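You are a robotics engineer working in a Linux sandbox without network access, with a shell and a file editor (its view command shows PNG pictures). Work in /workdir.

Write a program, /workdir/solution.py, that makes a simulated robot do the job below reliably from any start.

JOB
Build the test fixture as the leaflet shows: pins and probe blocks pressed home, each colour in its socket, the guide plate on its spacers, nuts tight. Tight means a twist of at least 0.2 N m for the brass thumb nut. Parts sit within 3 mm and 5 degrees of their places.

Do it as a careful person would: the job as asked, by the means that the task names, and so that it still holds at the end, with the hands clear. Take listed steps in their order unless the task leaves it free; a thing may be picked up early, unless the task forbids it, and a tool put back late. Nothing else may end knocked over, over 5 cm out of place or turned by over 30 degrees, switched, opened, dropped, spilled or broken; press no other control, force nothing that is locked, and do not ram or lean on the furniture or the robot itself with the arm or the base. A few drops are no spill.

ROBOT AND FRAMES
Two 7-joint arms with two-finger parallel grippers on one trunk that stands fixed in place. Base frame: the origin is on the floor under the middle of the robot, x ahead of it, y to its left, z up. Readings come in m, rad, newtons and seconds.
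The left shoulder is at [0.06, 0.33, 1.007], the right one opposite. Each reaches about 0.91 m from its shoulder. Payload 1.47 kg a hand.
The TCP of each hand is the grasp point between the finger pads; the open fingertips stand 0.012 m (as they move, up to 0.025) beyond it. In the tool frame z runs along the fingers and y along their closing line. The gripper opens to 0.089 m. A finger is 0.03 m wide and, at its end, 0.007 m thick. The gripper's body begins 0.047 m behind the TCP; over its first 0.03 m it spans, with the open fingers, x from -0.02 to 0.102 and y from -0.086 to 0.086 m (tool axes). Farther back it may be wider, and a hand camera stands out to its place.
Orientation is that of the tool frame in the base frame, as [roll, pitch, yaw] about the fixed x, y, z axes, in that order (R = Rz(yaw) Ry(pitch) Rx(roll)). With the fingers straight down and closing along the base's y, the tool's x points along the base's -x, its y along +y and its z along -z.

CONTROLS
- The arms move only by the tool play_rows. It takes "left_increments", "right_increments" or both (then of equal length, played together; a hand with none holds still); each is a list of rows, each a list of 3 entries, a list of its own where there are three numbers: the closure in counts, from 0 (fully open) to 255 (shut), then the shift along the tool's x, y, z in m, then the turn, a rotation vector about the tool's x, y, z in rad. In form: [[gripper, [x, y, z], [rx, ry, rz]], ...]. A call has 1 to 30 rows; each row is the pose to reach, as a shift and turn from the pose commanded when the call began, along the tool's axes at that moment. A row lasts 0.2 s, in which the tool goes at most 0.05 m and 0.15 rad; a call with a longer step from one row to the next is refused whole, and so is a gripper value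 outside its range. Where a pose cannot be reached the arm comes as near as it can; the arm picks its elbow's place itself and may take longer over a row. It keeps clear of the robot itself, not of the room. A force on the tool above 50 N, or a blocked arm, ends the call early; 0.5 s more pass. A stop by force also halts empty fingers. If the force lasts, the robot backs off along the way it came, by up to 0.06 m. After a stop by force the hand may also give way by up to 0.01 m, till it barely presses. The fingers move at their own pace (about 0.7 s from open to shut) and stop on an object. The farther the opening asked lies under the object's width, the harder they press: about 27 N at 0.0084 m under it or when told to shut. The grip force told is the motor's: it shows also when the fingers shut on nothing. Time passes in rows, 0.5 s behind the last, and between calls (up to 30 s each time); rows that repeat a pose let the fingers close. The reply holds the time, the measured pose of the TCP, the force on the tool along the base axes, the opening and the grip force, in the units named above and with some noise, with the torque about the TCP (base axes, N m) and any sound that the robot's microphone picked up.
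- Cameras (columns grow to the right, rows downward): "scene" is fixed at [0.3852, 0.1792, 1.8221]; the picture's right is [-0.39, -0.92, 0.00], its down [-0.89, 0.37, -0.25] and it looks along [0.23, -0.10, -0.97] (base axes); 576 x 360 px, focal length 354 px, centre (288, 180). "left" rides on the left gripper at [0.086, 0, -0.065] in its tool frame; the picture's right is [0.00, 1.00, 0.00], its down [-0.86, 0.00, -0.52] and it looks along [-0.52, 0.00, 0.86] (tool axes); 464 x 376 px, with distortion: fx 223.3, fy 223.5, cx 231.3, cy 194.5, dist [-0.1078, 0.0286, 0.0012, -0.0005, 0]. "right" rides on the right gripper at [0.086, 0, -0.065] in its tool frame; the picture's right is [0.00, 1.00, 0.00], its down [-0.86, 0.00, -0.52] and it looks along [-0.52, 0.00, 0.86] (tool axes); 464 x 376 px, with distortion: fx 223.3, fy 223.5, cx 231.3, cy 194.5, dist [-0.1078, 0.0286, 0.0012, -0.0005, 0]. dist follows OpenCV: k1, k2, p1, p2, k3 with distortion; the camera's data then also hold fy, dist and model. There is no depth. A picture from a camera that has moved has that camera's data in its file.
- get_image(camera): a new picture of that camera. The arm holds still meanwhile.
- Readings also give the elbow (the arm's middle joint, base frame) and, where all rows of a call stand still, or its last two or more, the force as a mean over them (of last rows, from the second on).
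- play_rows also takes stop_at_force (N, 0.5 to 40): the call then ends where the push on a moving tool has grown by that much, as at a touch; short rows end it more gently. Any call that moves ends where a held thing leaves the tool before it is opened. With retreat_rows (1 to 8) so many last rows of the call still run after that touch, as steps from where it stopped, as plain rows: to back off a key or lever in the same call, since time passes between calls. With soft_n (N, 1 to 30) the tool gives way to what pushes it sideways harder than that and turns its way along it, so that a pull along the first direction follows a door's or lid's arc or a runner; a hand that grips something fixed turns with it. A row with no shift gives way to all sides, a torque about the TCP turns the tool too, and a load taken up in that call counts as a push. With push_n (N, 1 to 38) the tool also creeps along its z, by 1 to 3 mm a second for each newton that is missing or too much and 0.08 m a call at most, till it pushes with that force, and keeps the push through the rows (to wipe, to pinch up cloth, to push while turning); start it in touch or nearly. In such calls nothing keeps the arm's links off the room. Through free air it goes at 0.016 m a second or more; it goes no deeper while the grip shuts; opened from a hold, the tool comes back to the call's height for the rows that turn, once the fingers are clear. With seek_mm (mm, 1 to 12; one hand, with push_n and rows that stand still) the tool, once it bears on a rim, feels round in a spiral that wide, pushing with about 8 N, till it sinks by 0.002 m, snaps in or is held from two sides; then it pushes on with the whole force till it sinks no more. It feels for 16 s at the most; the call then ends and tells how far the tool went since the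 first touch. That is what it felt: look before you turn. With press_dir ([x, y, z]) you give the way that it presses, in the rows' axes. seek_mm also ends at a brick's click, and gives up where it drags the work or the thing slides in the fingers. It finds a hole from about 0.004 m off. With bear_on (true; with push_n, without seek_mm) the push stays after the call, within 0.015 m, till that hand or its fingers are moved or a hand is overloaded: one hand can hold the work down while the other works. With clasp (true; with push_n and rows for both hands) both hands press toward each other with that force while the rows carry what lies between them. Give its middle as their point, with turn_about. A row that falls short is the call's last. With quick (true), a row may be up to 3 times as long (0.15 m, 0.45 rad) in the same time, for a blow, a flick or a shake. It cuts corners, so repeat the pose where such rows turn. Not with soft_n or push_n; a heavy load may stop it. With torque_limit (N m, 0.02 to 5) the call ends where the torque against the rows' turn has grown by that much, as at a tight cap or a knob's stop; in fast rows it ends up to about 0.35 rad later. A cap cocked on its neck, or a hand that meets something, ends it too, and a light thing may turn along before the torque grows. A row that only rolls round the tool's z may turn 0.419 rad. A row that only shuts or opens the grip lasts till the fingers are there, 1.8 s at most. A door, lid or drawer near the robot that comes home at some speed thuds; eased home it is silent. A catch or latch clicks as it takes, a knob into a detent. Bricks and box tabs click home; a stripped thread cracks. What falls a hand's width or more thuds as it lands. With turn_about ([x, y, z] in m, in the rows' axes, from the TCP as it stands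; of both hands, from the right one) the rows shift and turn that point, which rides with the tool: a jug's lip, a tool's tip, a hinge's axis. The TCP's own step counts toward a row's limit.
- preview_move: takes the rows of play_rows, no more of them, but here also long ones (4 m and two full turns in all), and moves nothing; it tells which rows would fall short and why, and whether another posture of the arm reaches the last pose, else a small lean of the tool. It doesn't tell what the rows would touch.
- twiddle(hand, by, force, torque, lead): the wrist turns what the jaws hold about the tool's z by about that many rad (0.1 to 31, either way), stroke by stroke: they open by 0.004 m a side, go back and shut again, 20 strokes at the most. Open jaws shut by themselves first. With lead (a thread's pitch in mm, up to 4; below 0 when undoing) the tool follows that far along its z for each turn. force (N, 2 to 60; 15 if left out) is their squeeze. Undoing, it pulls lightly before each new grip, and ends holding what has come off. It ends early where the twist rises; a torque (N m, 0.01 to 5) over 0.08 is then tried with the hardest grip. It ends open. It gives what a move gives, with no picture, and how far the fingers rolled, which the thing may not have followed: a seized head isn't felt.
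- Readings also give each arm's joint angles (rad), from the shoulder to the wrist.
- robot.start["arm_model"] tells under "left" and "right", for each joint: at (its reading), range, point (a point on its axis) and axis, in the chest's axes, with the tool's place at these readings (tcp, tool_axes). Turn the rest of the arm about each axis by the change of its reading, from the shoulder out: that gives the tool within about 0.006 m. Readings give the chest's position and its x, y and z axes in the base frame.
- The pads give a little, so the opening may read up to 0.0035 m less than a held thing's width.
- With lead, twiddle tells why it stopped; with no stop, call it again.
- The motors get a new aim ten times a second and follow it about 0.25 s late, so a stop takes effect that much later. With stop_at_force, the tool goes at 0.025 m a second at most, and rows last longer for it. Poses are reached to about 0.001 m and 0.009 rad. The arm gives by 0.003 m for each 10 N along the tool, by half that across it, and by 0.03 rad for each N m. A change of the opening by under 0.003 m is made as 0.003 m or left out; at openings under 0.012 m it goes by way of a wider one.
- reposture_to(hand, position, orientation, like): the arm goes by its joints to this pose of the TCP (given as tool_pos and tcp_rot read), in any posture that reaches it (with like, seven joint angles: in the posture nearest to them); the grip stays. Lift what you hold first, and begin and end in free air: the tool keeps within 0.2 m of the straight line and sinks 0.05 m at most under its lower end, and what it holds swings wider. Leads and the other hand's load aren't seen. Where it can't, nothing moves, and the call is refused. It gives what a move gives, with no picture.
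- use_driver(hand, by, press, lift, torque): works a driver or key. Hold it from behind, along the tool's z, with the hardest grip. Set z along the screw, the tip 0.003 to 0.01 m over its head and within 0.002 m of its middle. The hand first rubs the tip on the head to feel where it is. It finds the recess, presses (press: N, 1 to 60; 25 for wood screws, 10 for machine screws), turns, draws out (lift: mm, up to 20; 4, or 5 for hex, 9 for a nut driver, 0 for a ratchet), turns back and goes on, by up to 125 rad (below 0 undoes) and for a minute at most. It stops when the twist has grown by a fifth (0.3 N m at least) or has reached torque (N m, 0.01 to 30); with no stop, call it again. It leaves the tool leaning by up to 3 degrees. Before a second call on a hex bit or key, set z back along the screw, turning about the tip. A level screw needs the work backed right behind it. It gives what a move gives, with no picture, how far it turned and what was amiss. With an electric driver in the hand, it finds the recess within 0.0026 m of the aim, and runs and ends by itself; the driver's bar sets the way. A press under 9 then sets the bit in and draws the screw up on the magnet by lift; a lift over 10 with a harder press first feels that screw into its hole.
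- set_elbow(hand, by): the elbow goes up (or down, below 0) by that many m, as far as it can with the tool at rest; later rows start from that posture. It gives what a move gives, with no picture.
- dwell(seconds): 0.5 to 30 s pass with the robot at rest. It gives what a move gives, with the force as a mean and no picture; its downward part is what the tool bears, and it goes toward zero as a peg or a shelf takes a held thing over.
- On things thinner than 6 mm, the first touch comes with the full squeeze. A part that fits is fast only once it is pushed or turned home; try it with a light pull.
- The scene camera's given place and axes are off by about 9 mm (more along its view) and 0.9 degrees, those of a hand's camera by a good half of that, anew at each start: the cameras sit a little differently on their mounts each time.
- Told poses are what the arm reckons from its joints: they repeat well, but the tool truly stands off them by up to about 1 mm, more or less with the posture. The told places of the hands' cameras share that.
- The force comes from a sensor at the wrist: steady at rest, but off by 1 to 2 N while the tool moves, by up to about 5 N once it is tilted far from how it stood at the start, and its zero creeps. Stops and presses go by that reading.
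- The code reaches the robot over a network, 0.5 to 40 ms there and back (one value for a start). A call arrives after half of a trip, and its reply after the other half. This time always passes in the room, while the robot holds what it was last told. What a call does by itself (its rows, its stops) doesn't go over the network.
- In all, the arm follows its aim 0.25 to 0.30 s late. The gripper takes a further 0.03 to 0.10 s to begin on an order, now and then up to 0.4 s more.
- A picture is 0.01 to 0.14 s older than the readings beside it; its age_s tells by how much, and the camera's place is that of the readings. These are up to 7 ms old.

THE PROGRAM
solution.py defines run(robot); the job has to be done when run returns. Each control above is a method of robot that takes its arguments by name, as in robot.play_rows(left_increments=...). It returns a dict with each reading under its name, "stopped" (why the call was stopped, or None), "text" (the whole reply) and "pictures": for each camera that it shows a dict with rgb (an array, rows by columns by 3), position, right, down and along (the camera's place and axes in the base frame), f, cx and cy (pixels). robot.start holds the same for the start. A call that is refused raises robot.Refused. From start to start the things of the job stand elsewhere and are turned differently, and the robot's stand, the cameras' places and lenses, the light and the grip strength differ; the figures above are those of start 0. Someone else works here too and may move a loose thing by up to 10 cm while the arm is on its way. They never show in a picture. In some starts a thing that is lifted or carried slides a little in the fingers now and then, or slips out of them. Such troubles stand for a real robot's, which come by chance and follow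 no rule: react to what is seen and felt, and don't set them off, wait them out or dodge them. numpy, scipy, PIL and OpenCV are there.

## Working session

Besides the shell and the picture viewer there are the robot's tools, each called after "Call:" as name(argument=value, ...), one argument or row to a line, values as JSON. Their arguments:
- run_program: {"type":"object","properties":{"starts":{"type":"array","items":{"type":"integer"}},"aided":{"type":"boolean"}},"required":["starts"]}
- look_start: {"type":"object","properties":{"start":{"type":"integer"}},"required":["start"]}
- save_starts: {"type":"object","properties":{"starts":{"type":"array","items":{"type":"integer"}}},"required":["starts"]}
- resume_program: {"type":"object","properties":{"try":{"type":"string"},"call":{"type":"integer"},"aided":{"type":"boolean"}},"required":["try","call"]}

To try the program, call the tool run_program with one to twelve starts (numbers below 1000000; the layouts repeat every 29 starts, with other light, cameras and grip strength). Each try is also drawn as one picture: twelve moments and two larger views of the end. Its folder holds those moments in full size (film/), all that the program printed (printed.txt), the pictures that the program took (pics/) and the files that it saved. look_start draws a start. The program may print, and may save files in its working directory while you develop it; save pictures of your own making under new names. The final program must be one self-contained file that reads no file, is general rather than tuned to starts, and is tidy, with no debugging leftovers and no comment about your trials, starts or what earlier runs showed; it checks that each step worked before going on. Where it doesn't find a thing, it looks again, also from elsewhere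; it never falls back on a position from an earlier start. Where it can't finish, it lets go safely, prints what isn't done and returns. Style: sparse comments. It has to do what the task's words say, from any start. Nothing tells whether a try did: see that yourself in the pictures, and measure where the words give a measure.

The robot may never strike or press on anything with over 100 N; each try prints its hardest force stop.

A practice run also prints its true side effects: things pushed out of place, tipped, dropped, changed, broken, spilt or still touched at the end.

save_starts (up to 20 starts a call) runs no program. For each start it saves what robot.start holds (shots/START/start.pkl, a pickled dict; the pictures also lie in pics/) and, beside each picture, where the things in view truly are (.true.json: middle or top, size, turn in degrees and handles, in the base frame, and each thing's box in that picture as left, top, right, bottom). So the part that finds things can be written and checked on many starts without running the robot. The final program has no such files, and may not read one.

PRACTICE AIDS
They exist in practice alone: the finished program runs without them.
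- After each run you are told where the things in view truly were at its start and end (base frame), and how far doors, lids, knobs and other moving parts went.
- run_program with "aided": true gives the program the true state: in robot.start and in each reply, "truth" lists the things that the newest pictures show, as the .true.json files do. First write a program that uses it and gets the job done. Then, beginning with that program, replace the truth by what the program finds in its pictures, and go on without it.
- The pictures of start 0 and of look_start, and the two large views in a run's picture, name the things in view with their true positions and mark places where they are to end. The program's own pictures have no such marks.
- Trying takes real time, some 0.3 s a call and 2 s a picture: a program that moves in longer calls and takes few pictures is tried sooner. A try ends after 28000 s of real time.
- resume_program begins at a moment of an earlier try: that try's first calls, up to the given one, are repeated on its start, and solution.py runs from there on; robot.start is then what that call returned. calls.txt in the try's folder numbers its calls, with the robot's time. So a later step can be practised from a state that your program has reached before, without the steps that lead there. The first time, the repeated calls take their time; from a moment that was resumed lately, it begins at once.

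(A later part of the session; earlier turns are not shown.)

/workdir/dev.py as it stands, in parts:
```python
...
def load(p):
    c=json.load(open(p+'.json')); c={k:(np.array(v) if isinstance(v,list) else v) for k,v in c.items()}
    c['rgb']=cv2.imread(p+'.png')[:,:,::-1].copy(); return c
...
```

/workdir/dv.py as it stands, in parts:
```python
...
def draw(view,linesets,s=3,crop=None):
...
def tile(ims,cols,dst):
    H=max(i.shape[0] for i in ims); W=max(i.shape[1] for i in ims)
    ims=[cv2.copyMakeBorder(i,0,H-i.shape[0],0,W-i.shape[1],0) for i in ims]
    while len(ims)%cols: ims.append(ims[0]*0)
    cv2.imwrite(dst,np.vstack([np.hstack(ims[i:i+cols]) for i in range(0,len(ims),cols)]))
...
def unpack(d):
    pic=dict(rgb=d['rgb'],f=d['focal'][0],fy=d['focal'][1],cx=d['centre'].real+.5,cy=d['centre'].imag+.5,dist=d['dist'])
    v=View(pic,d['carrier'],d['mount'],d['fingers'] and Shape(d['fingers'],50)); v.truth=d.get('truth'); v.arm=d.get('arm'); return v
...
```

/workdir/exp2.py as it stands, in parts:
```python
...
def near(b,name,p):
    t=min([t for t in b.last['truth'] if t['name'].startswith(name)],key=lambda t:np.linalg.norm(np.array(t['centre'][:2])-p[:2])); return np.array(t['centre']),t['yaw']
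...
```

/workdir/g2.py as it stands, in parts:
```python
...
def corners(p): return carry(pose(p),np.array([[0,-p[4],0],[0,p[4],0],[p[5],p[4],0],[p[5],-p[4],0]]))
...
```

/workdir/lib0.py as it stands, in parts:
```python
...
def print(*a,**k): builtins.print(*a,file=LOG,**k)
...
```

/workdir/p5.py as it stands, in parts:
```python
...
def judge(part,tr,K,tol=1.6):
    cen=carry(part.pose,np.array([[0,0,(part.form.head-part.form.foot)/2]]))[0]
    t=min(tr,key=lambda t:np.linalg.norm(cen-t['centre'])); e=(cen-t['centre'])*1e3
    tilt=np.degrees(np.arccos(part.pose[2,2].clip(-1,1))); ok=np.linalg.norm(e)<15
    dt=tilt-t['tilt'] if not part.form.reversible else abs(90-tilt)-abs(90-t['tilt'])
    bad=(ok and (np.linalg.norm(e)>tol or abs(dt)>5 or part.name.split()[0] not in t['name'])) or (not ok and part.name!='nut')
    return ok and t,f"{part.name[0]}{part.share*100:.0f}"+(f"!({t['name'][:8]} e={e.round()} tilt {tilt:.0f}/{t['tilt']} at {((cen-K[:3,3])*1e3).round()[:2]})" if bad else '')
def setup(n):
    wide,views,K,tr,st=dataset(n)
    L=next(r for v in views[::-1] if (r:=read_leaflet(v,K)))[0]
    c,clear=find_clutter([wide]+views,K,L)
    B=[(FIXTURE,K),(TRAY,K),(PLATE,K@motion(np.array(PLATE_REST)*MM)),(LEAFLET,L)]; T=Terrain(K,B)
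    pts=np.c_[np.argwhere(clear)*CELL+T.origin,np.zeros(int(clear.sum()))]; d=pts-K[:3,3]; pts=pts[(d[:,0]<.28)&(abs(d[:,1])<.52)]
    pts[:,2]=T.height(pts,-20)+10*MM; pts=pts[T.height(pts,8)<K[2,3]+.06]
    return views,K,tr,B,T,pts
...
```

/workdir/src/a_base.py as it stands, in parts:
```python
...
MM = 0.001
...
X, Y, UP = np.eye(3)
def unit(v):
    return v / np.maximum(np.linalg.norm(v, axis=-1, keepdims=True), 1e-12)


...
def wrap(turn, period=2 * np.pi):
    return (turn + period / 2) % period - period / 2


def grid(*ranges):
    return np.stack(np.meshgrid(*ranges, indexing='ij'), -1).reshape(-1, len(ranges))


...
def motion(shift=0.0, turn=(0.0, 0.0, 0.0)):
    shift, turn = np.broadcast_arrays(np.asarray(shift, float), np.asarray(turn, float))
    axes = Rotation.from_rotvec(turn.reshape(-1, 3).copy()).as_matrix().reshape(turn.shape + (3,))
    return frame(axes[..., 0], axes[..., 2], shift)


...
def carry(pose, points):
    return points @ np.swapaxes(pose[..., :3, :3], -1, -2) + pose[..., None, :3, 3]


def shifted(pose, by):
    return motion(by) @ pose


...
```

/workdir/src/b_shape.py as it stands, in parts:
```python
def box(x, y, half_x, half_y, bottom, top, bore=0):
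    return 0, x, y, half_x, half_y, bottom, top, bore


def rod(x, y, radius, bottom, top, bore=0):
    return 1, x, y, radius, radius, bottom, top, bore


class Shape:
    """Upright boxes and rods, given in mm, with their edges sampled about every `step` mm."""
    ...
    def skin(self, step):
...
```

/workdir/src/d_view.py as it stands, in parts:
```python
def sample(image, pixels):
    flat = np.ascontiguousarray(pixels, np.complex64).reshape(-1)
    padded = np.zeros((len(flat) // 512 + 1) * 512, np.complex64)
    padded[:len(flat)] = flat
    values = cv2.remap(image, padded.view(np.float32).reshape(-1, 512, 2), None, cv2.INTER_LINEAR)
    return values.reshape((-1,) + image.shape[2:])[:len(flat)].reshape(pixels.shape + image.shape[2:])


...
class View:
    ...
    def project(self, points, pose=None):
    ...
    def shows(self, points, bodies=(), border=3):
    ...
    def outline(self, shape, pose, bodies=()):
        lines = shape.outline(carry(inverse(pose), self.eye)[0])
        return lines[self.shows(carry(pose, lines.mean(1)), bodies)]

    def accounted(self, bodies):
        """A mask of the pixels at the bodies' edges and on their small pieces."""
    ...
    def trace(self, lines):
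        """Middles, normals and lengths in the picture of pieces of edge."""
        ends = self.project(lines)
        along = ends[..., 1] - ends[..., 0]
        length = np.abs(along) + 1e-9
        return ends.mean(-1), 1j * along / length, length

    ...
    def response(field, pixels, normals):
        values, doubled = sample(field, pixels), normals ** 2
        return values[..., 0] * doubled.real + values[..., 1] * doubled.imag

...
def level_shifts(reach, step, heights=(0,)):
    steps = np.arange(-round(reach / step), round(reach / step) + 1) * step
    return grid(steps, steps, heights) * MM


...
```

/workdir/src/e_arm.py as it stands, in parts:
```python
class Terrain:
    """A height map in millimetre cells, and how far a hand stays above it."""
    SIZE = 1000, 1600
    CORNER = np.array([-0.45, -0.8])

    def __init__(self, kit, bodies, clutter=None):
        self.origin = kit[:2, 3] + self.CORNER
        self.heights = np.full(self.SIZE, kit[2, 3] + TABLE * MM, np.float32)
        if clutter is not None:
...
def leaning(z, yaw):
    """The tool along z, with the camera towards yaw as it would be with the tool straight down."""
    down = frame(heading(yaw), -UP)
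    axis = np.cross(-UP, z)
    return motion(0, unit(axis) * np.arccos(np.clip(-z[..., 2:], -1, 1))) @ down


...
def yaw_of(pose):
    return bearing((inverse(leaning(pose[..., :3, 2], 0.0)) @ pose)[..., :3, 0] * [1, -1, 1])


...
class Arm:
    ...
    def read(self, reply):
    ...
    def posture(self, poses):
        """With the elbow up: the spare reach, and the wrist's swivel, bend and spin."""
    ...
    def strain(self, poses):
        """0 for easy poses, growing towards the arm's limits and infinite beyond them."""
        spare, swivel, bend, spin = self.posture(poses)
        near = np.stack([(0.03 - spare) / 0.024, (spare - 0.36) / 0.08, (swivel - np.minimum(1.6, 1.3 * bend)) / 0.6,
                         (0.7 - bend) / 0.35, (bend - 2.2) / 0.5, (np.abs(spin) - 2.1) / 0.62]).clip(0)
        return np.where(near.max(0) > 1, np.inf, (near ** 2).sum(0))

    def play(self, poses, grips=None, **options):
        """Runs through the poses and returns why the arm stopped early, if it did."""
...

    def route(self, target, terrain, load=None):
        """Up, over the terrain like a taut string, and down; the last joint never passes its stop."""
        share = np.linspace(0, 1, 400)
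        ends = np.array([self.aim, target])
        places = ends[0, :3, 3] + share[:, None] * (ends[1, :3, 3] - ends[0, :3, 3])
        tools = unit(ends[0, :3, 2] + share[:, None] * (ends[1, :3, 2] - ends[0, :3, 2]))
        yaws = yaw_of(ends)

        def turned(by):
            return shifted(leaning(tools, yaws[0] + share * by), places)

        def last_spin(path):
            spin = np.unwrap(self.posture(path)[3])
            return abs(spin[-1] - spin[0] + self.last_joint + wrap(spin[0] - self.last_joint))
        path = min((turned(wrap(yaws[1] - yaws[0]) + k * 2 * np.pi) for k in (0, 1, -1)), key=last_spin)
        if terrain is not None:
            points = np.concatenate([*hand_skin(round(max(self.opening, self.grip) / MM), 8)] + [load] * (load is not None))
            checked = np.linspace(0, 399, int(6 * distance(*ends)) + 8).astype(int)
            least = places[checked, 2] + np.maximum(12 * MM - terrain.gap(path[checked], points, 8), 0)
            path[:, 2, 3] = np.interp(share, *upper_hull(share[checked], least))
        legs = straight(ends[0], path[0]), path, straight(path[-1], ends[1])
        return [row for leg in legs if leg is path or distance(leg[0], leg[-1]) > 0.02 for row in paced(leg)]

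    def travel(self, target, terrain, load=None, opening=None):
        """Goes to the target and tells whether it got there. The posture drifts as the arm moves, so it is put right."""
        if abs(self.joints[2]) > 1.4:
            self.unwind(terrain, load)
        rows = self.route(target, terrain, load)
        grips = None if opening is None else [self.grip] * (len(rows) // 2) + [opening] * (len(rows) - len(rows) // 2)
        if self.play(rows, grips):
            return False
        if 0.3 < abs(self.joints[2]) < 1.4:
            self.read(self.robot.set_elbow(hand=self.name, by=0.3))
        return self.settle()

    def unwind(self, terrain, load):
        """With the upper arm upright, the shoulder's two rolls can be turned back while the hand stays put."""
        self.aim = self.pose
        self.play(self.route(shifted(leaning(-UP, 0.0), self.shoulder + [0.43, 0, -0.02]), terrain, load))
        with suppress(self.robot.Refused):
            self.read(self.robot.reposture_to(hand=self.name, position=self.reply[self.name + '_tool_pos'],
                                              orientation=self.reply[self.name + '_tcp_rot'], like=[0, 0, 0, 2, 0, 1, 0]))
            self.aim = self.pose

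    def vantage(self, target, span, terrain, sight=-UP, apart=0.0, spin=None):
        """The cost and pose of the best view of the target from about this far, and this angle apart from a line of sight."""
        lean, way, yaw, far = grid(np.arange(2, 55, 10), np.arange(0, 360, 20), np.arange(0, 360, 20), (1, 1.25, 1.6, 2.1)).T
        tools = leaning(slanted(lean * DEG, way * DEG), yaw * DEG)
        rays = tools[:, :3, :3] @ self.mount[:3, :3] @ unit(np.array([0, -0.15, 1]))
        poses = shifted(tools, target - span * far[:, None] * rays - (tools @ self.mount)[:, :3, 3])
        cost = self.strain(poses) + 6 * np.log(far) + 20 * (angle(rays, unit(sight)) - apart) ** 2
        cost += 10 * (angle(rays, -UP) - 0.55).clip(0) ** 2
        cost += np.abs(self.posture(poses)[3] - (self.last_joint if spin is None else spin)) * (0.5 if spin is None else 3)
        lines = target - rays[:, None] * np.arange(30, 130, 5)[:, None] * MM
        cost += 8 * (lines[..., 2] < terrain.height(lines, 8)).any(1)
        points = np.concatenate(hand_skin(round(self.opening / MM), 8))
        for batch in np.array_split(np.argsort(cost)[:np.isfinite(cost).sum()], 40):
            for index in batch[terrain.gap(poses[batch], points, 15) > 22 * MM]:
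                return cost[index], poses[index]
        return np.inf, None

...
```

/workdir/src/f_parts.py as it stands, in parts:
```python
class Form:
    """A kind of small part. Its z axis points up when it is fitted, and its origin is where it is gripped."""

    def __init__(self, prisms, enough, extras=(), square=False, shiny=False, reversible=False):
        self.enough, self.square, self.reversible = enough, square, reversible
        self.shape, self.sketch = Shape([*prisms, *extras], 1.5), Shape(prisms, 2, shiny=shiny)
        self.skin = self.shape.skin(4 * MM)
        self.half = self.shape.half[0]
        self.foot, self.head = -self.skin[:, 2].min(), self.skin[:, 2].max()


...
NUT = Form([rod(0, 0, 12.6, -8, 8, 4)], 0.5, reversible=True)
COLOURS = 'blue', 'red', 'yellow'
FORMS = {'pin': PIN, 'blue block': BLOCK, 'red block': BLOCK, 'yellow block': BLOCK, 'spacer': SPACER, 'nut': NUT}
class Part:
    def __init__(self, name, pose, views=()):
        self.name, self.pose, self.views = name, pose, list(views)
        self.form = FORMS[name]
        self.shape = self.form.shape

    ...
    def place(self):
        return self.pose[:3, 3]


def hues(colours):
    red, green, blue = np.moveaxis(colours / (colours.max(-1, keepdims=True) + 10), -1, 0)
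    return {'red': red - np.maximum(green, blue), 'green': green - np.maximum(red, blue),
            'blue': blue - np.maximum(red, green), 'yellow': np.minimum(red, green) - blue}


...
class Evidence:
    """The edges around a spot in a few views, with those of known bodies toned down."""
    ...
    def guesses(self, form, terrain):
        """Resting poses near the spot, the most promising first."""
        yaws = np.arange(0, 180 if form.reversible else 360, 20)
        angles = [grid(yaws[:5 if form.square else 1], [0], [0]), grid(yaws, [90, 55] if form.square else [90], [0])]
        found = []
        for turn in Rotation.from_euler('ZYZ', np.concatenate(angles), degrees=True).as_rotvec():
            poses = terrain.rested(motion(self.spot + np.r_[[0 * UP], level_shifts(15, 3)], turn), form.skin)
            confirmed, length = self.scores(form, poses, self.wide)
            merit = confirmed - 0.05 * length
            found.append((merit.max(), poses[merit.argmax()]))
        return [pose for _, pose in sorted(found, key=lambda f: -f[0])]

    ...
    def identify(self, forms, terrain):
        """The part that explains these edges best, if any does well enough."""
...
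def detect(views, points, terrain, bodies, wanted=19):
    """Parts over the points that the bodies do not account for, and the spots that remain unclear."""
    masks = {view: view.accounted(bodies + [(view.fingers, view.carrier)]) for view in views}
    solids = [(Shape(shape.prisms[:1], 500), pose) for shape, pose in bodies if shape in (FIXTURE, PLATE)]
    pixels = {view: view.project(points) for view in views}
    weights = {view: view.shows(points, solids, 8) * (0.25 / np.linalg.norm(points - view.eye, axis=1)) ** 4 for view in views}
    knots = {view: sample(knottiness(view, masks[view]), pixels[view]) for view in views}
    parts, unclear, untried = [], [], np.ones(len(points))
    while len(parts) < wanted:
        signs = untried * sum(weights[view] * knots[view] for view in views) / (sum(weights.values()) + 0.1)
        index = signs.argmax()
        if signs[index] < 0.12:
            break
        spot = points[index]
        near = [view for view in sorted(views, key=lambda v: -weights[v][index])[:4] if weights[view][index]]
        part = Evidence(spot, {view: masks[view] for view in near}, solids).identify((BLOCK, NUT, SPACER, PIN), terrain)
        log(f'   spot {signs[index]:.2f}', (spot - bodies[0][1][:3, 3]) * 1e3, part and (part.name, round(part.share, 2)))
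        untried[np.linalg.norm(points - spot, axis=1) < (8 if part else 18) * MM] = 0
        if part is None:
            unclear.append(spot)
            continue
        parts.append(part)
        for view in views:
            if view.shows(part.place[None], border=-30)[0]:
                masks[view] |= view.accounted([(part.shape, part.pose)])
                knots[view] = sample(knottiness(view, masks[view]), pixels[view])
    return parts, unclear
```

```bash
cd /workdir && python3 - <<'EOF'
p='src/e_arm.py'; s=open(p).read()
s=s.replace('''        """0 for easy poses, growing towards the arm's limits and infinite beyond them."""''','''        """0 for easy poses, growing towards the arm's limits and above HOPELESS beyond them."""''')
s=s.replace('''        return np.where(near.max(0) > 1, np.inf, (near ** 2).sum(0))''','''        return (near ** 2).sum(0) + HOPELESS * (near.max(0) > 1)''')
a=s.index("    def route("); b=s.index("        if terrain is not None:")
s=s[:a]+'''    def route(self, target, terrain, load=None):
        """Up, over the terrain like a taut string, and down; the wrist neither straightens nor passes its stop."""
        share = np.linspace(0, 1, 400)[:, None]
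        ends = np.array([self.aim, target])
        places, tools = [ends[0, :3, k] + share * (ends[1, :3, k] - ends[0, :3, k]) for k in (3, 2)]
        inward = unit((self.shoulder - places) * [1, 1, 0]) * np.sin(np.pi * share)
        yaws, share = yaw_of(ends), share[:, 0]

        def turned(by, lean):
            return shifted(leaning(unit(tools + lean * inward), yaws[0] + share * by), places)

        def last_spin(by):
            spin = np.unwrap(self.posture(turned(by, lean))[3])
            return abs(spin[-1] - spin[0] + self.last_joint + wrap(spin[0] - self.last_joint))

        def risk(lean):
            spare, _, bend, _ = self.posture(turned(0, lean)[::10])
            return ((0.7 - bend).clip(0) ** 2).max() + ((0.02 - spare).clip(0) ** 2).max() * 1500 + 0.04 * lean
        lean = min((0, 0.15, 0.3, 0.5, 0.75), key=risk)
        path = turned(min(wrap(yaws[1] - yaws[0]) + np.array([0, 2, -2]) * np.pi, key=last_spin), lean)
'''+s[b:]
s=s.replace("if abs(self.joints[2]) > 1.4:\n","if abs(self.joints[2]) > 1.4 or self.joints[5] < 0.1:\n")
s=s.replace('''"""With the upper arm upright, the shoulder's two rolls can be turned back while the hand stays put."""''','''"""Goes back to the usual posture, at a place where the upper arm stands upright and the hand has room."""''')
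s=s.replace('''        self.play(self.route(shifted(leaning(-UP, 0.0), self.shoulder + [0.43, 0, -0.02]), terrain, load))
        with suppress(self.robot.Refused):
            self.read(self.robot.reposture_to(hand=self.name, position=self.reply[self.name + '_tool_pos'],
                                              orientation=self.reply[self.name + '_tcp_rot'], like=[0, 0, 0, 2, 0, 1, 0]))
            self.aim = self.pose
''','''        place = self.shoulder + [0.43, 0, 0]
        self.play(self.route(shifted(self.aim, place - self.aim[:3, 3]), terrain, load))
        with suppress(self.robot.Refused):
            self.read(self.robot.reposture_to(hand=self.name, position=place.tolist(), orientation=[np.pi, 0, 0],
                                              like=[0, 0, 0, 2, 0, 1, 0]))
        self.aim = self.pose
''')
s=s.replace("np.argsort(cost)[:np.isfinite(cost).sum()]","np.argsort(cost)[:(cost < HOPELESS).sum()]").replace("return np.inf, None","return HOPELESS, None")
s=s.replace("class Terrain:","HOPELESS = 100\n\n\nclass Terrain:")
open(p,'w').write(s)
EOF
export OMP_NUM_THREADS=1; (python3 p5.py 12 13 14 15 > /tmp/o1 2>&1 &  python3 p5.py 16 19 20 25 > /tmp/o2 2>&1; wait); cat /tmp/o1 /tmp/o2
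```

```text
Traceback (most recent call last):
  File "/workdir/p5.py", line 31, in <module>
    for n in sys.argv[1:]: print(go(int(n)),flush=True)
                                 ~~^^^^^^^^
  File "/workdir/p5.py", line 27, in go
    p=v.project(c); ims.append(draw(v,[carry(q.pose,v.outline(q.shape,q.pose)) for q in parts],1.5,(p.real-50,p.imag-50,p.real+50,p.imag+50))[:150,:150].copy())
                               ~~~~^^^^^^^^^^^^^^^^^^^^^^^^^^^^^^^^^^^^^^^^^^^^^^^^^^^^^^^^^^^^^^^^^^^^^^^^^^^^^^^^^^^^^^^^^^^^^^^^^^^^^^^^^^
  File "/workdir/dv.py", line 13, in draw
    x0,y0,x1,y1=[int(c*s) for c in crop]; P=400*s; im=cv2.copyMakeBorder(im,P,P,P,P,0)[y0+P:y1+P,x0+P:x1+P]
                                                      ~~~~~~~~~~~~~~~~~~^^^^^^^^^^^^^^
cv2.error: OpenCV(4.12.0) :-1: error: (-5:Bad argument) in function 'copyMakeBorder'
> Overload resolution failed:
>  - Argument 'top' is required to be an integer
>  - Argument 'top' is required to be an integer

Traceback (most recent call last):
  File "/workdir/p5.py", line 31, in <module>
    for n in sys.argv[1:]: print(go(int(n)),flush=True)
                                 ~~^^^^^^^^
  File "/workdir/p5.py", line 27, in go
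    p=v.project(c); ims.append(draw(v,[carry(q.pose,v.outline(q.shape,q.pose)) for q in parts],1.5,(p.real-50,p.imag-50,p.real+50,p.imag+50))[:150,:150].copy())
                               ~~~~^^^^^^^^^^^^^^^^^^^^^^^^^^^^^^^^^^^^^^^^^^^^^^^^^^^^^^^^^^^^^^^^^^^^^^^^^^^^^^^^^^^^^^^^^^^^^^^^^^^^^^^^^^
  File "/workdir/dv.py", line 13, in draw
    x0,y0,x1,y1=[int(c*s) for c in crop]; P=400*s; im=cv2.copyMakeBorder(im,P,P,P,P,0)[y0+P:y1+P,x0+P:x1+P]
                                                      ~~~~~~~~~~~~~~~~~~^^^^^^^^^^^^^^
cv2.error: OpenCV(4.12.0) :-1: error: (-5:Bad argument) in function 'copyMakeBorder'
> Overload resolution failed:
>  - Argument 'top' is required to be an integer
>  - Argument 'top' is required to be an integer
```

```bash
cd /workdir && sed -i 's/P=400\*s;/P=int(400*s);/' dv.py; export OMP_NUM_THREADS=1; (python3 p5.py 12 13 14 15 > /tmp/o1 2>&1 &  python3 p5.py 16 19 20 25 > /tmp/o2 2>&1; wait); cat /tmp/o1 /tmp/o2; python3 -c "
import cv2,numpy as np
cv2.imwrite('v/a.png',np.vstack([cv2.imread(f'v/c{n}.png') for n in (12,13,14,15,16,19,20,25)]))"
```

```text
12 y67!(yellow p e=[ 1. -1. -1.] tilt 71/68 at [ -44. -381.]) | p42 b51 | p38!(tooling  e=[ 2. -2.  0.] tilt 82/90 at [ -12. -219.]) | b49? | b64 | s82  14s
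13 p42 | b51 | r57 r51 | b53 | p44? | s73  14s
14 b60 p36!(tooling  e=[ 2. -1.  1.] tilt 90/83 at [ 154. -259.]) | p46 b63 | p48? | r59 | b62 b57 | s69??  20s
15 b42!(blue pro e=[-0.  5.  8.] tilt 19/105 at [  62. -383.]) r46!(red prob e=[8. 5. 2.] tilt 91/90 at [  14. -361.])? | b49 | p43 | b55 | p41??? | s79??  23s
16 y52!(yellow p e=[9. 1. 0.] tilt 90/90 at [  96. -385.]) b44? | p41!(tooling  e=[ 2. -1. -1.] tilt 90/90 at [-165. -347.])? | r60 | p41 | b62? | s82  19s
19 s47!(blue pro e=[ 4. -3. -1.] tilt 82/103 at [ -19. -392.])? | b47 | b57 | p40!(tooling  e=[1. 1. 2.] tilt 89/90 at [  41. -226.]) | p49 | s91  13s
20 p42!(tooling  e=[ 2. -1. -0.] tilt 90/90 at [  -3. -291.]) | p38 | b49 | r51 | b44 s85 |  MISSING white spacer  10s
25 y57 b42!(blue pro e=[-0. -7. -2.] tilt 101/77 at [   8. -384.])? | p44 b55 y62 | y57!(yellow p e=[ 0. -2.  0.] tilt 58/59 at [-186. -313.]) p43? | r47 | p34 | s53!(white sp e=[  0. -11.   7.] tilt 90/90 at [-168.  381.])  21s
```

View /workdir/v/a.png

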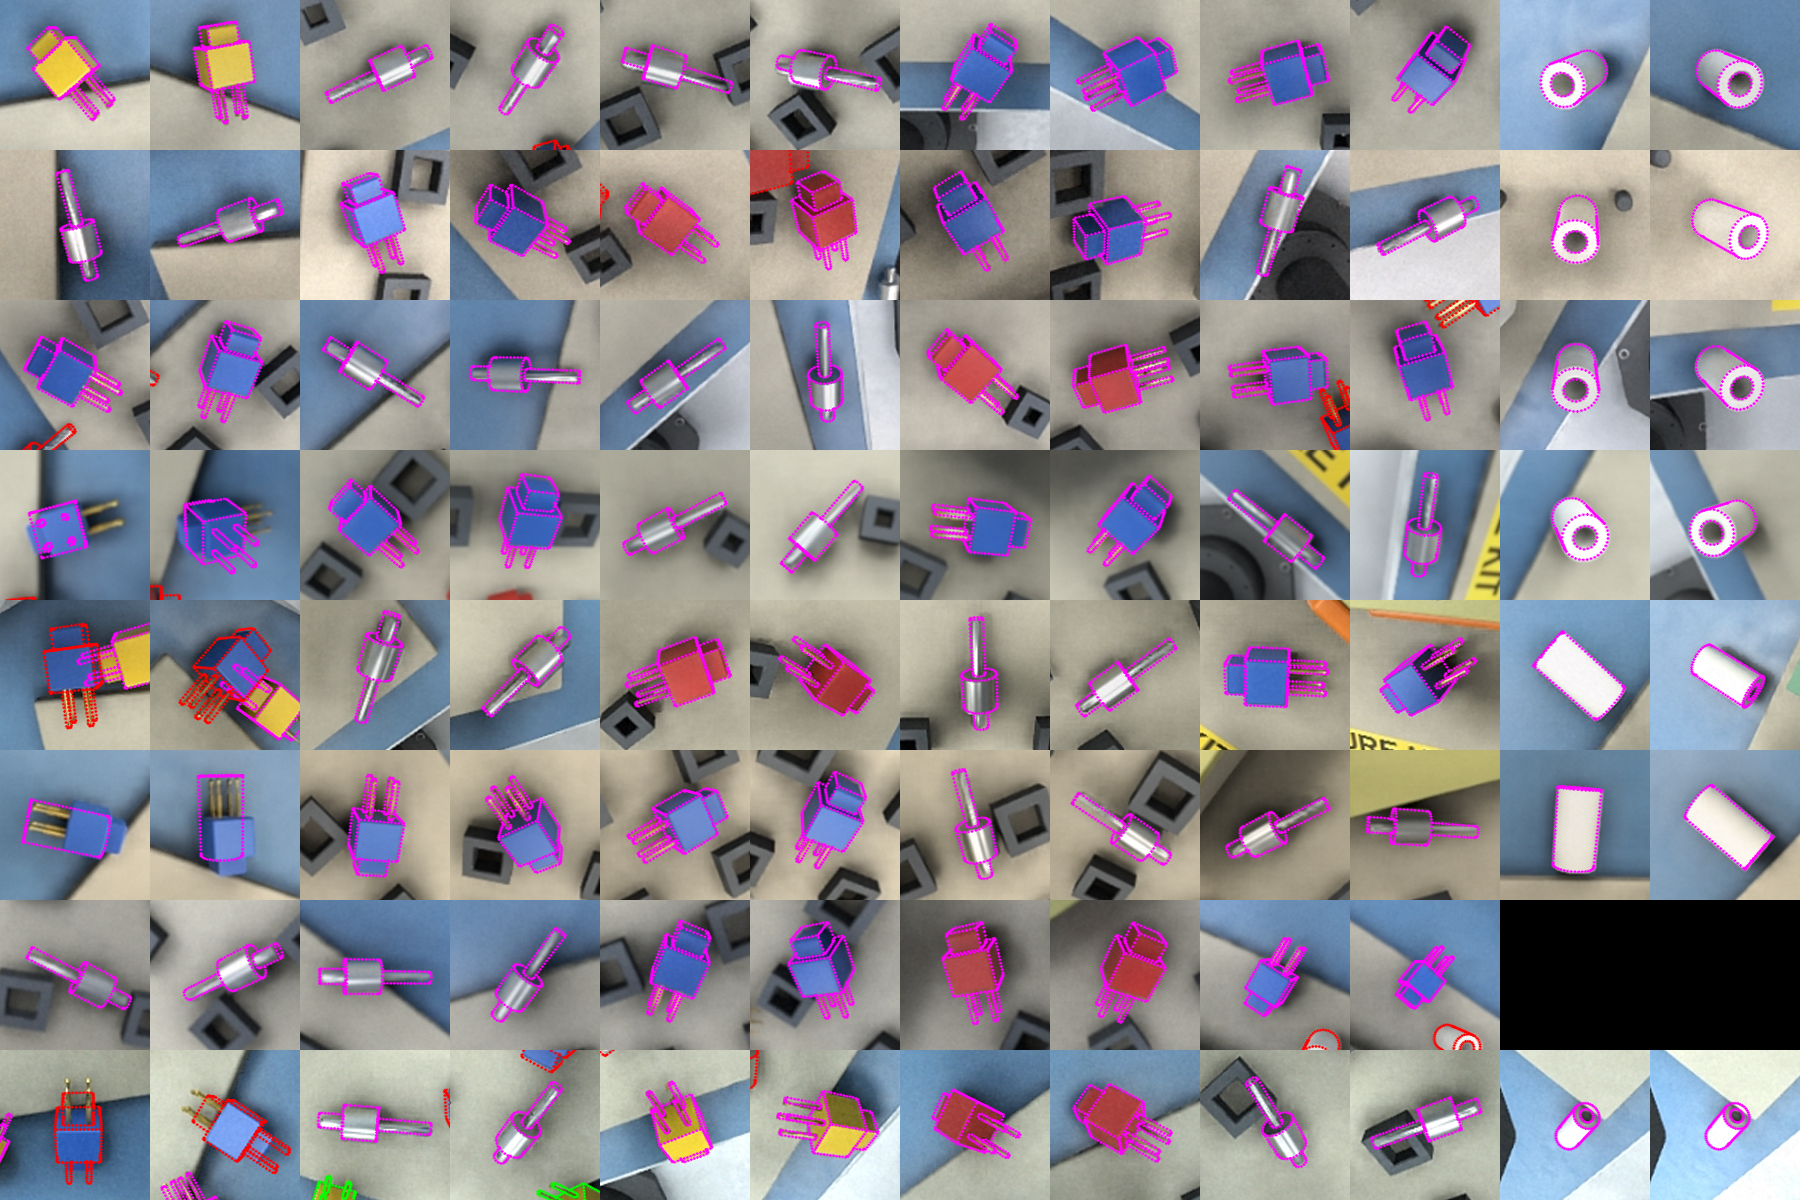

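```bash
cd /workdir && cat > c3.py <<'EOF'
from dv import *
ims=[]
for n,k in ((12,1),(16,3),(25,2),(19,4),(12,0),(16,4)):
    t,es=pickle.load(open(f'data/{n}.pkl','rb'))['close'][k]; print(t['size'],t['name'])
    for e in es:
        v=unpack(e); c=np.array(t['centre']); p=v.project(c); ims.append(draw(v,[np.array([[c,c]])],4,(p.real-45,p.imag-45,p.real+45,p.imag+45))[:360,:360].copy())
tile(ims,4,'v/a.png')
EOF
python3 c3.py
```

```text
[0.014, 0.014, 0.046] tooling pin
[0.014, 0.014, 0.046] tooling pin
[0.018, 0.018, 0.039] yellow probe block
[0.014, 0.014, 0.046] tooling pin
[0.018, 0.018, 0.039] yellow probe block
[0.018, 0.018, 0.039] blue probe block
```

View /workdir/v/a.png

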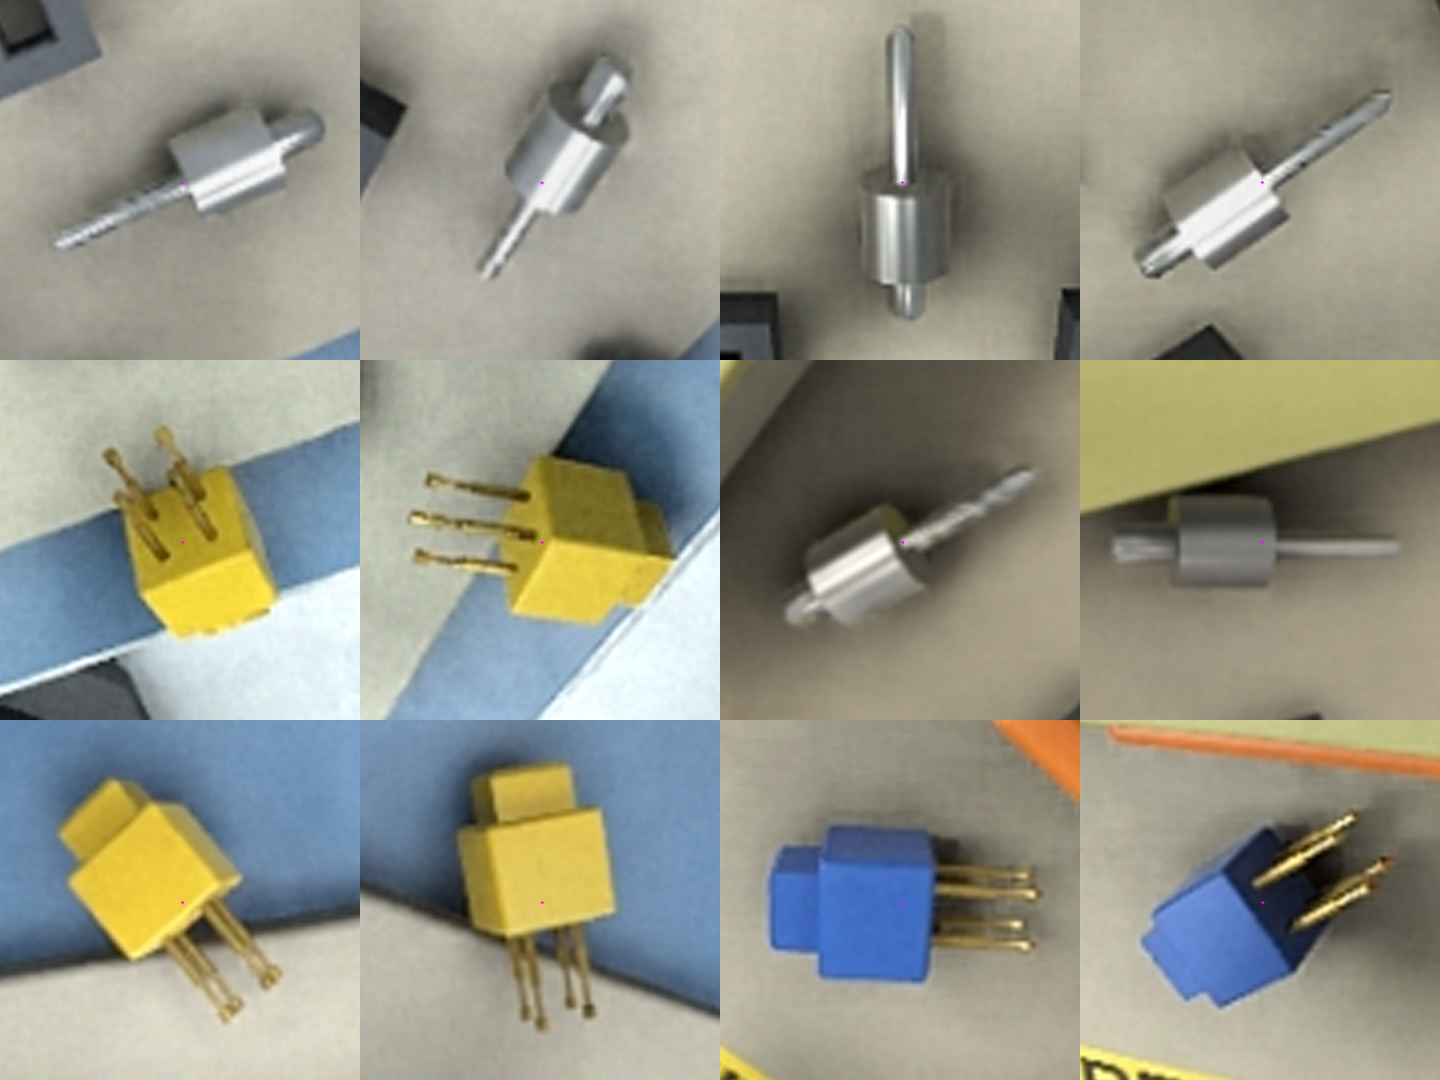

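```bash
cd /workdir && python3 - <<'EOF'
p='src/f_parts.py'; s=open(p).read()
a=s.index("    def __init__(self, prisms, enough"); b=s.index("COLOURS = ")
s=s[:a]+'''    def __init__(self, prisms, enough, square=False, shiny=False, reversible=False):
        self.enough, self.square, self.reversible = enough, square, reversible
        self.shape, self.sketch = Shape(prisms, 1.5), Shape(prisms, 2.5, shiny=shiny)
        self.skin = self.shape.skin(4 * MM)
        self.half = self.shape.half[0]
        self.foot, self.head = -self.skin[:, 2].min(), self.skin[:, 2].max()


BLOCK = Form([box(0, 0, 9, 9, -8, 8), box(0, 0, 6, 6, -16, -8)]
             + [rod(x, y, 0.9, 8, 23) for x, y in grid((-4.5, 4.5), (-4.5, 4.5))], 0.3, square=True)
PIN = Form([rod(0, 0, 7, -7, 7), rod(0, 0, 2.9, -16.2, -7), rod(0, 0, 2.1, 7, 28.2)], 0.3, shiny=True)
SPACER = Form([rod(0, 0, 8.7, -16, 16, 4.5)], 0.5, reversible=True)
NUT = Form([rod(0, 0, 12.6, -8, 8, 4)], 0.45, reversible=True)
'''+s[b:]
s=s.replace("grid(yaws, [90, 55] if form.square else [90], [0])","grid(yaws, [60, 88, 108] if form.square else [90], [0])")
s=s.replace("motion(self.spot + np.r_[[0 * UP], level_shifts(15, 3)], turn), form.skin)","motion(self.spot + np.r_[[0 * UP], level_shifts(18, 3)], turn), form.shape.corners.reshape(-1, 3)[::2])")
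open(p,'w').write(s)
EOF
export OMP_NUM_THREADS=1; (python3 p5.py 12 13 14 15 > /tmp/o1 2>&1 &  python3 p5.py 16 19 20 25 > /tmp/o2 2>&1; wait); cat /tmp/o1 /tmp/o2
```

```text
12 y54!(yellow p e=[ 1. -1.  1.] tilt 67/68 at [ -44. -381.]) | p49!(tooling  e=[ 0. -2.  0.] tilt 90/90 at [-137. -229.]) b50 | p37 | b52? | b55 | s82  17s
13 p47 | b43 | r48 r50 | b50 | p52!(tooling  e=[ 0. -2.  0.] tilt 93/90 at [-201. -154.])? | s74  16s
14 b53? | p46!(tooling  e=[ 2. -0.  0.] tilt 90/83 at [ 154. -259.]) b59 | p56? | r56 | b55 b57 | s68??  22s
15 b56 r47 | b39 | p49 | b53 | s87 p43??? | s79??  25s
16 y62 b40 | p43!(tooling  e=[ 2. -1. -1.] tilt 90/90 at [-165. -346.])? | r54 | p44 | b58? | s83  19s
19 b62 | b46 | b52 | p43 | p51 | s92  13s
20 p45!(tooling  e=[ 2. -1.  0.] tilt 90/90 at [  -3. -291.]) | p43 | b44 | r39 | b40 s85 |  MISSING white spacer  12s
25 y45 b50 | p46 b49 y49 | y48!(yellow p e=[ 0. -2.  1.] tilt 58/59 at [-186. -313.]) p49? | r40 | p38 | s53  21s
```

```bash
cd /workdir && cat > p4.py <<'EOF'
from p5 import *
def go(n):
    f=open(f'data/log{n}.txt','w'); dv.log=lambda *a:print(*a,file=f)
    views,K,tr,B,T,pts=setup(n); t0=time.time()
    parts,unclear=detect(views,pts,T,B,30); rows={}
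    for part in parts:
        t,txt=judge(part,tr,K,3)
        if t: t['found']=t.get('found',0)+1
        rows.setdefault(part.name.split()[-1],[]).append(txt[1:])
    pickle.dump([(p.name,p.pose) for p in parts],open(f'data/p{n}.pkl','wb'))
    miss=[(t['name'][:10],((t['centre']-K[:3,3])*1e3).round()[:2].tolist(),[k for k,u in enumerate(unclear) if np.linalg.norm((u-t['centre'])[:2])<.03][:1]) for t in tr if not t.get('found') and t['name'].split()[-1] in('pin','block','spacer','nut')]
    return f"{n} "+' | '.join(k+' '+' '.join(v) for k,v in sorted(rows.items()))+f" | unclear {len(unclear)} missing {miss} time {time.time()-t0:.0f}"
if __name__=='__main__':
    for n in sys.argv[1:]: print(go(int(n)),flush=True)
EOF
python3 - <<'EOF'
p='src/f_parts.py'; s=open(p).read()
s=s.replace("form.shape.corners.reshape(-1, 3)[::2])","form.hull)").replace("self.skin = self.shape.skin(4 * MM)","self.skin, self.hull = self.shape.skin(4 * MM), self.shape.skin(13 * MM)")
s=s.replace("key=lambda v: -weights[v][index])[:4]","key=lambda v: -weights[v][index])[:3]")
open(p,'w').write(s)
EOF
export OMP_NUM_THREADS=1; (python3 p4.py 12 13 14 15 > /tmp/o1 2>&1 &  python3 p4.py 16 19 20 25 > /tmp/o2 2>&1; wait); cat /tmp/o1 /tmp/o2; grep spot data/log15.txt | cut -c1-80 | tail -22
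```

```text
12 block 51 39!(blue pro e=[ 19. 158.   1.] tilt 102/90 at [-163.  -27.]) 45 38 39 37 48 41 35 44 | nut 54 80 84 53 | pin 38 39!(red prob e=[ 27. -70.  -9.] tilt 106/90 at [ 102. -425.]) 35!(green gu e=[ 38. 157. -26.] tilt 100/0 at [ 93. 413.]) 38 | spacer 74 79 74 64 | unclear 9 missing [] time 94
13 block 31 36 48 51 39 43 36 50 34 | nut 78 80 82 | pin 45 41 31!(green gu e=[ 40. 166. -26.] tilt 90/0 at [ 95. 423.]) 35!(tooling  e=[  8. -43.   3.] tilt 79/90 at [ 110. -421.]) | spacer 77 57 68 66 | unclear 19 missing [] time 107
14 block 43 45 46 44 48 40 48 33 41 | nut 46 77 80 63 | pin 41 45 32!(blue pro e=[  -3. -136.  -11.] tilt 90/90 at [ 112. -425.]) 31!(tooling  e=[-11. -24.  -1.] tilt 90/90 at [-204. -277.]) | spacer 76 65 55 56 | unclear 15 missing [] time 120
15 block 41 36 38 32 48 41 38 39 | nut 84 80 71 | pin 31!(tooling  e=[27. 17.  5.] tilt 93/90 at [-172.   -3.]) 42 33!(green gu e=[ 40. 159. -25.] tilt 105/0 at [ 95. 415.]) 44 34!(blue pro e=[ 39. -38.  -3.] tilt 104/105 at [ 101. -426.]) 30!(blue pro e=[  24. -108.   -2.] tilt 104/105 at [  86. -496.]) 32!(tooling  e=[ -4. -49.   1.] tilt 108/90 at [-203.  -70.]) 32!(yellow p e=[-71.  -1. -11.] tilt 99/90 at [-204. -176.]) | spacer 60 67 61 68 | unclear 13 missing [('blue probe', [62.0, -388.0], [3])] time 132
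16 block 34!(blue pro e=[-52.  15.   1.] tilt 99/90 at [-164.  -26.]) 46 38 51 41 42 44 42 56 30!(blue pro e=[-49.  59.   7.] tilt 132/90 at [-161.   18.]) | nut 76 67 77 63 50 | pin 40 38!(yellow p e=[ 15. -40.  -1.] tilt 106/90 at [ 102. -426.]) 30!(blue pro e=[ 36. -24.  -4.] tilt 90/79 at [ 154. -404.]) 31!(white sp e=[117.  19.  -2.] tilt 103/90 at [ 89. 414.]) 36!(tooling  e=[ 4.  1. -1.] tilt 90/90 at [-163. -345.]) | spacer 79 76 76 73 | unclear 13 missing [('blue probe', [118.0, -380.0], [1])] time 110
19 block 40 55 39 38 37 37 45 47 37 | nut 82 80 75 70 | pin 31 33!(white sp e=[144.  20.   3.] tilt 110/90 at [ 87. 413.]) 35 35!(blue pro e=[ 25. -96.  -9.] tilt 105/90 at [ 101. -425.]) 30!(white sp e=[-31.  42. -18.] tilt 90/0 at [-205.  -98.]) 30!(white sp e=[-58. 137. -18.] tilt 90/0 at [-205.  297.]) 30!(red prob e=[-49. -67. -10.] tilt 90/90 at [-204. -252.]) 30!(white sp e=[-58.  82. -18.] tilt 90/0 at [-205.  242.]) 31!(white sp e=[-57.  16. -17.] tilt 85/0 at [-204.  177.]) 31!(white sp e=[-30. -12. -17.] tilt 90/0 at [-204. -152.]) 30!(yellow p e=[-66.  32. -11.] tilt 90/90 at [-205.  -42.]) | spacer 63 77 73 67 | unclear 13 missing [] time 117
20 block 37 39 40 31 39 39 42 32 33 | nut 83 75 45 71 | pin 33 31 | spacer 57 67 77 58 | unclear 12 missing [] time 110
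25 block 44 41 47 37 40 33 33 36 31 | nut 51 47 48 81 70 46 71 | pin 33!(white sp e=[157.  20.  -4.] tilt 70/0 at [ 91. 410.]) 33!(yellow p e=[ 42. -80. -10.] tilt 104/90 at [ 101. -427.]) 33 38 | spacer 80!(white sp e=[-0. -0.  2.] tilt 84/90 at [-168.  392.]) 80 73 73 | unclear 10 missing [] time 111
   spot 0.40 [-110. -352.  -36.] ('yellow block', np.float64(0.41))
   spot 0.40 [-198.  -36.  -44.] ('pin', np.float64(0.44))
   spot 0.38 [126. -96. -36.] ('red block', np.float64(0.38))
   spot 0.36 [-166.  -44.  -36.] None
   spot 0.32 [-166.   28.  -36.] None
   spot 0.29 [  90. -428.  -44.] ('pin', np.float64(0.34))
   spot 0.29 [  70. -396.  -44.] None
   spot 0.28 [-158.  -24.  -36.] None
   spot 0.25 [  58. -380.  -44.] None
   spot 0.25 [-178.  232.  -36.] ('spacer', np.float64(0.68))
   spot 0.25 [   2. -368.  -36.] ('red block', np.float64(0.39))
   spot 0.23 [-178.  300.  -36.] ('nut', np.float64(0.71))
   spot 0.22 [ 58. 420. -44.] None
   spot 0.20 [-142.  376.  -44.] None
   spot 0.19 [-154.    4.  -36.] None
   spot 0.18 [-166.   52.  -36.] None
   spot 0.16 [  78. -504.  -44.] ('pin', np.float64(0.3))
   spot 0.14 [-170.  372.  -44.] None
   spot 0.13 [-194.  -52.  -44.] ('pin', np.float64(0.32))
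   spot 0.13 [  46. -368.  -36.] None
   spot 0.13 [-206. -204.  -44.] ('pin', np.float64(0.32))
   spot 0.12 [-206.   96.  -44.] None
```

```bash
cd /workdir && cat > p7.py <<'EOF'
from p5 import *
def cross(part,B):
    out=[]
    for ax in(0,1):
        f=l=0
        for v in part.views:
            lines=v.outline(part.form.sketch,part.pose,B[:1]); lines=lines[(abs(lines[:,0,2]-lines[:,1,2])>1e-5)==ax]
            m,nm,ln=v.trace(carry(part.pose,lines)); f+=v.response(v.soft,m,nm)@ln; l+=ln.sum()
        out.append(int(100*f/l))
    inside=carry(part.pose,grid(*[(-0.55,0,0.55)]*3)*part.form.half)
    h=hues(np.concatenate([sample(v.rgb,v.project(inside)) for v in part.views]))
    return f"{out[0]}/{out[1]}:{int(100*np.median(h['blue']))},{int(100*np.median(h['yellow']))}"
for n in map(int,sys.argv[1:]):
    views,K,tr,B,T,pts=setup(n); good=[];bad=[];cl=[]; dv.log=lambda *a:0
    for name,pose in pickle.load(open(f'data/p{n}.pkl','rb')):
        vs=sorted([v for v in views if v.shows(pose[None,:3,3],B[:1],8)[0]],key=lambda v:np.linalg.norm(v.eye-pose[:3,3]))[:3]
        p=Part(name,pose,vs); p.share=0; t,_=judge(p,tr,K)
        if name=='pin' or (not t and name!='spacer') : (good if t else bad).append(name[0]+cross(p,B))
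    for t,es in pickle.load(open(f'data/{n}.pkl','rb'))['close']:
        if 'pin' in t['name']:
            vs=[unpack(e) for e in es]; c=np.array(t['centre']); p=Evidence(c,{v:v.accounted(B) for v in vs},B[:1]).identify([PIN],T); cl.append(cross(p,B))
    print(n,'good',*good,'close',*cl,'other',*bad)
EOF
export OMP_NUM_THREADS=1; (python3 p7.py 12 13 14 15 > /tmp/o1 2>&1 &  python3 p7.py 16 19 20 25 > /tmp/o2 2>&1; wait); cat /tmp/o1 /tmp/o2
```

```text
12 good p8/52:0,-2 p-6/59:1,-2 close 32/57:0,-1 22/46:1,-3 other y27/58:-52,43 n77/71:-16,11 n83/69:-56,39 n87/61:-26,17 p-2/58:6,-10 p-16/63:16,-33 n76/15:-59,50
13 good p16/60:0,-1 p-4/61:-1,0 close 26/65:1,-1 28/61:0,0 other n83/62:-24,24 n85/69:-53,40 p-36/63:3,-6 p-25/66:7,-11 n86/60:-28,19
14 good p23/54:5,-8 p12/56:3,-5 close 29/57:3,-7 35/66:2,-4 other n57/15:-47,42 n85/58:-42,34 n82/76:-51,37 n79/70:-30,29 p-33/69:5,-7 p-37/62:8,-15
15 good p0/61:0,-3 p8/59:0,-3 close 21/61:0,-3 21/58:1,-4 other p-45/69:-19,17 n87/61:-51,39 n83/62:-20,19 p-23/65:6,-12 p0/52:5,-10 n86/84:-52,39 p6/51:17,-33 p-38/59:7,-15 p-40/62:5,-11
16 good p13/55:-2,0 p10/54:-6,5 close 25/59:-2,0 25/55:-2,0 other y22/50:-51,45 n78/66:-27,20 n80/64:-48,37 p-2/56:1,-5 n75/73:-43,36 p-42/60:16,-33 p-13/57:14,-30 y22/40:-53,44 n74/18:-60,53
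19 good p7/46:-4,3 p10/46:-6,4 close 9/66:-4,3 25/65:-5,4 other n85/60:-32,30 n85/62:-41,35 n86/41:-58,40 p-4/59:1,-6 n85/58:-32,28 p-11/57:1,-2 p-42/62:1,-4 p-30/60:1,-4 p-36/60:1,-3 p-24/61:0,-1 p-35/61:2,-6 p-33/61:1,-5 p-38/51:0,0
20 good p3/49:1,-2 p-2/49:4,-6 close 31/54:4,-7 19/58:4,-7 other n88/69:-44,36 n77/72:-26,26 n33/45:-41,33 n85/60:-49,37
25 good p16/57:0,-2 p5/54:0,-4 close 34/53:0,-3 28/60:0,-3 other n51/63:-47,38 n73/-3:-47,43 n73/4:-46,44 n87/80:-53,41 n80/63:-52,41 n58/-6:-52,46 p-28/60:18,-39 n83/69:-16,15 p-2/51:5,-14
```

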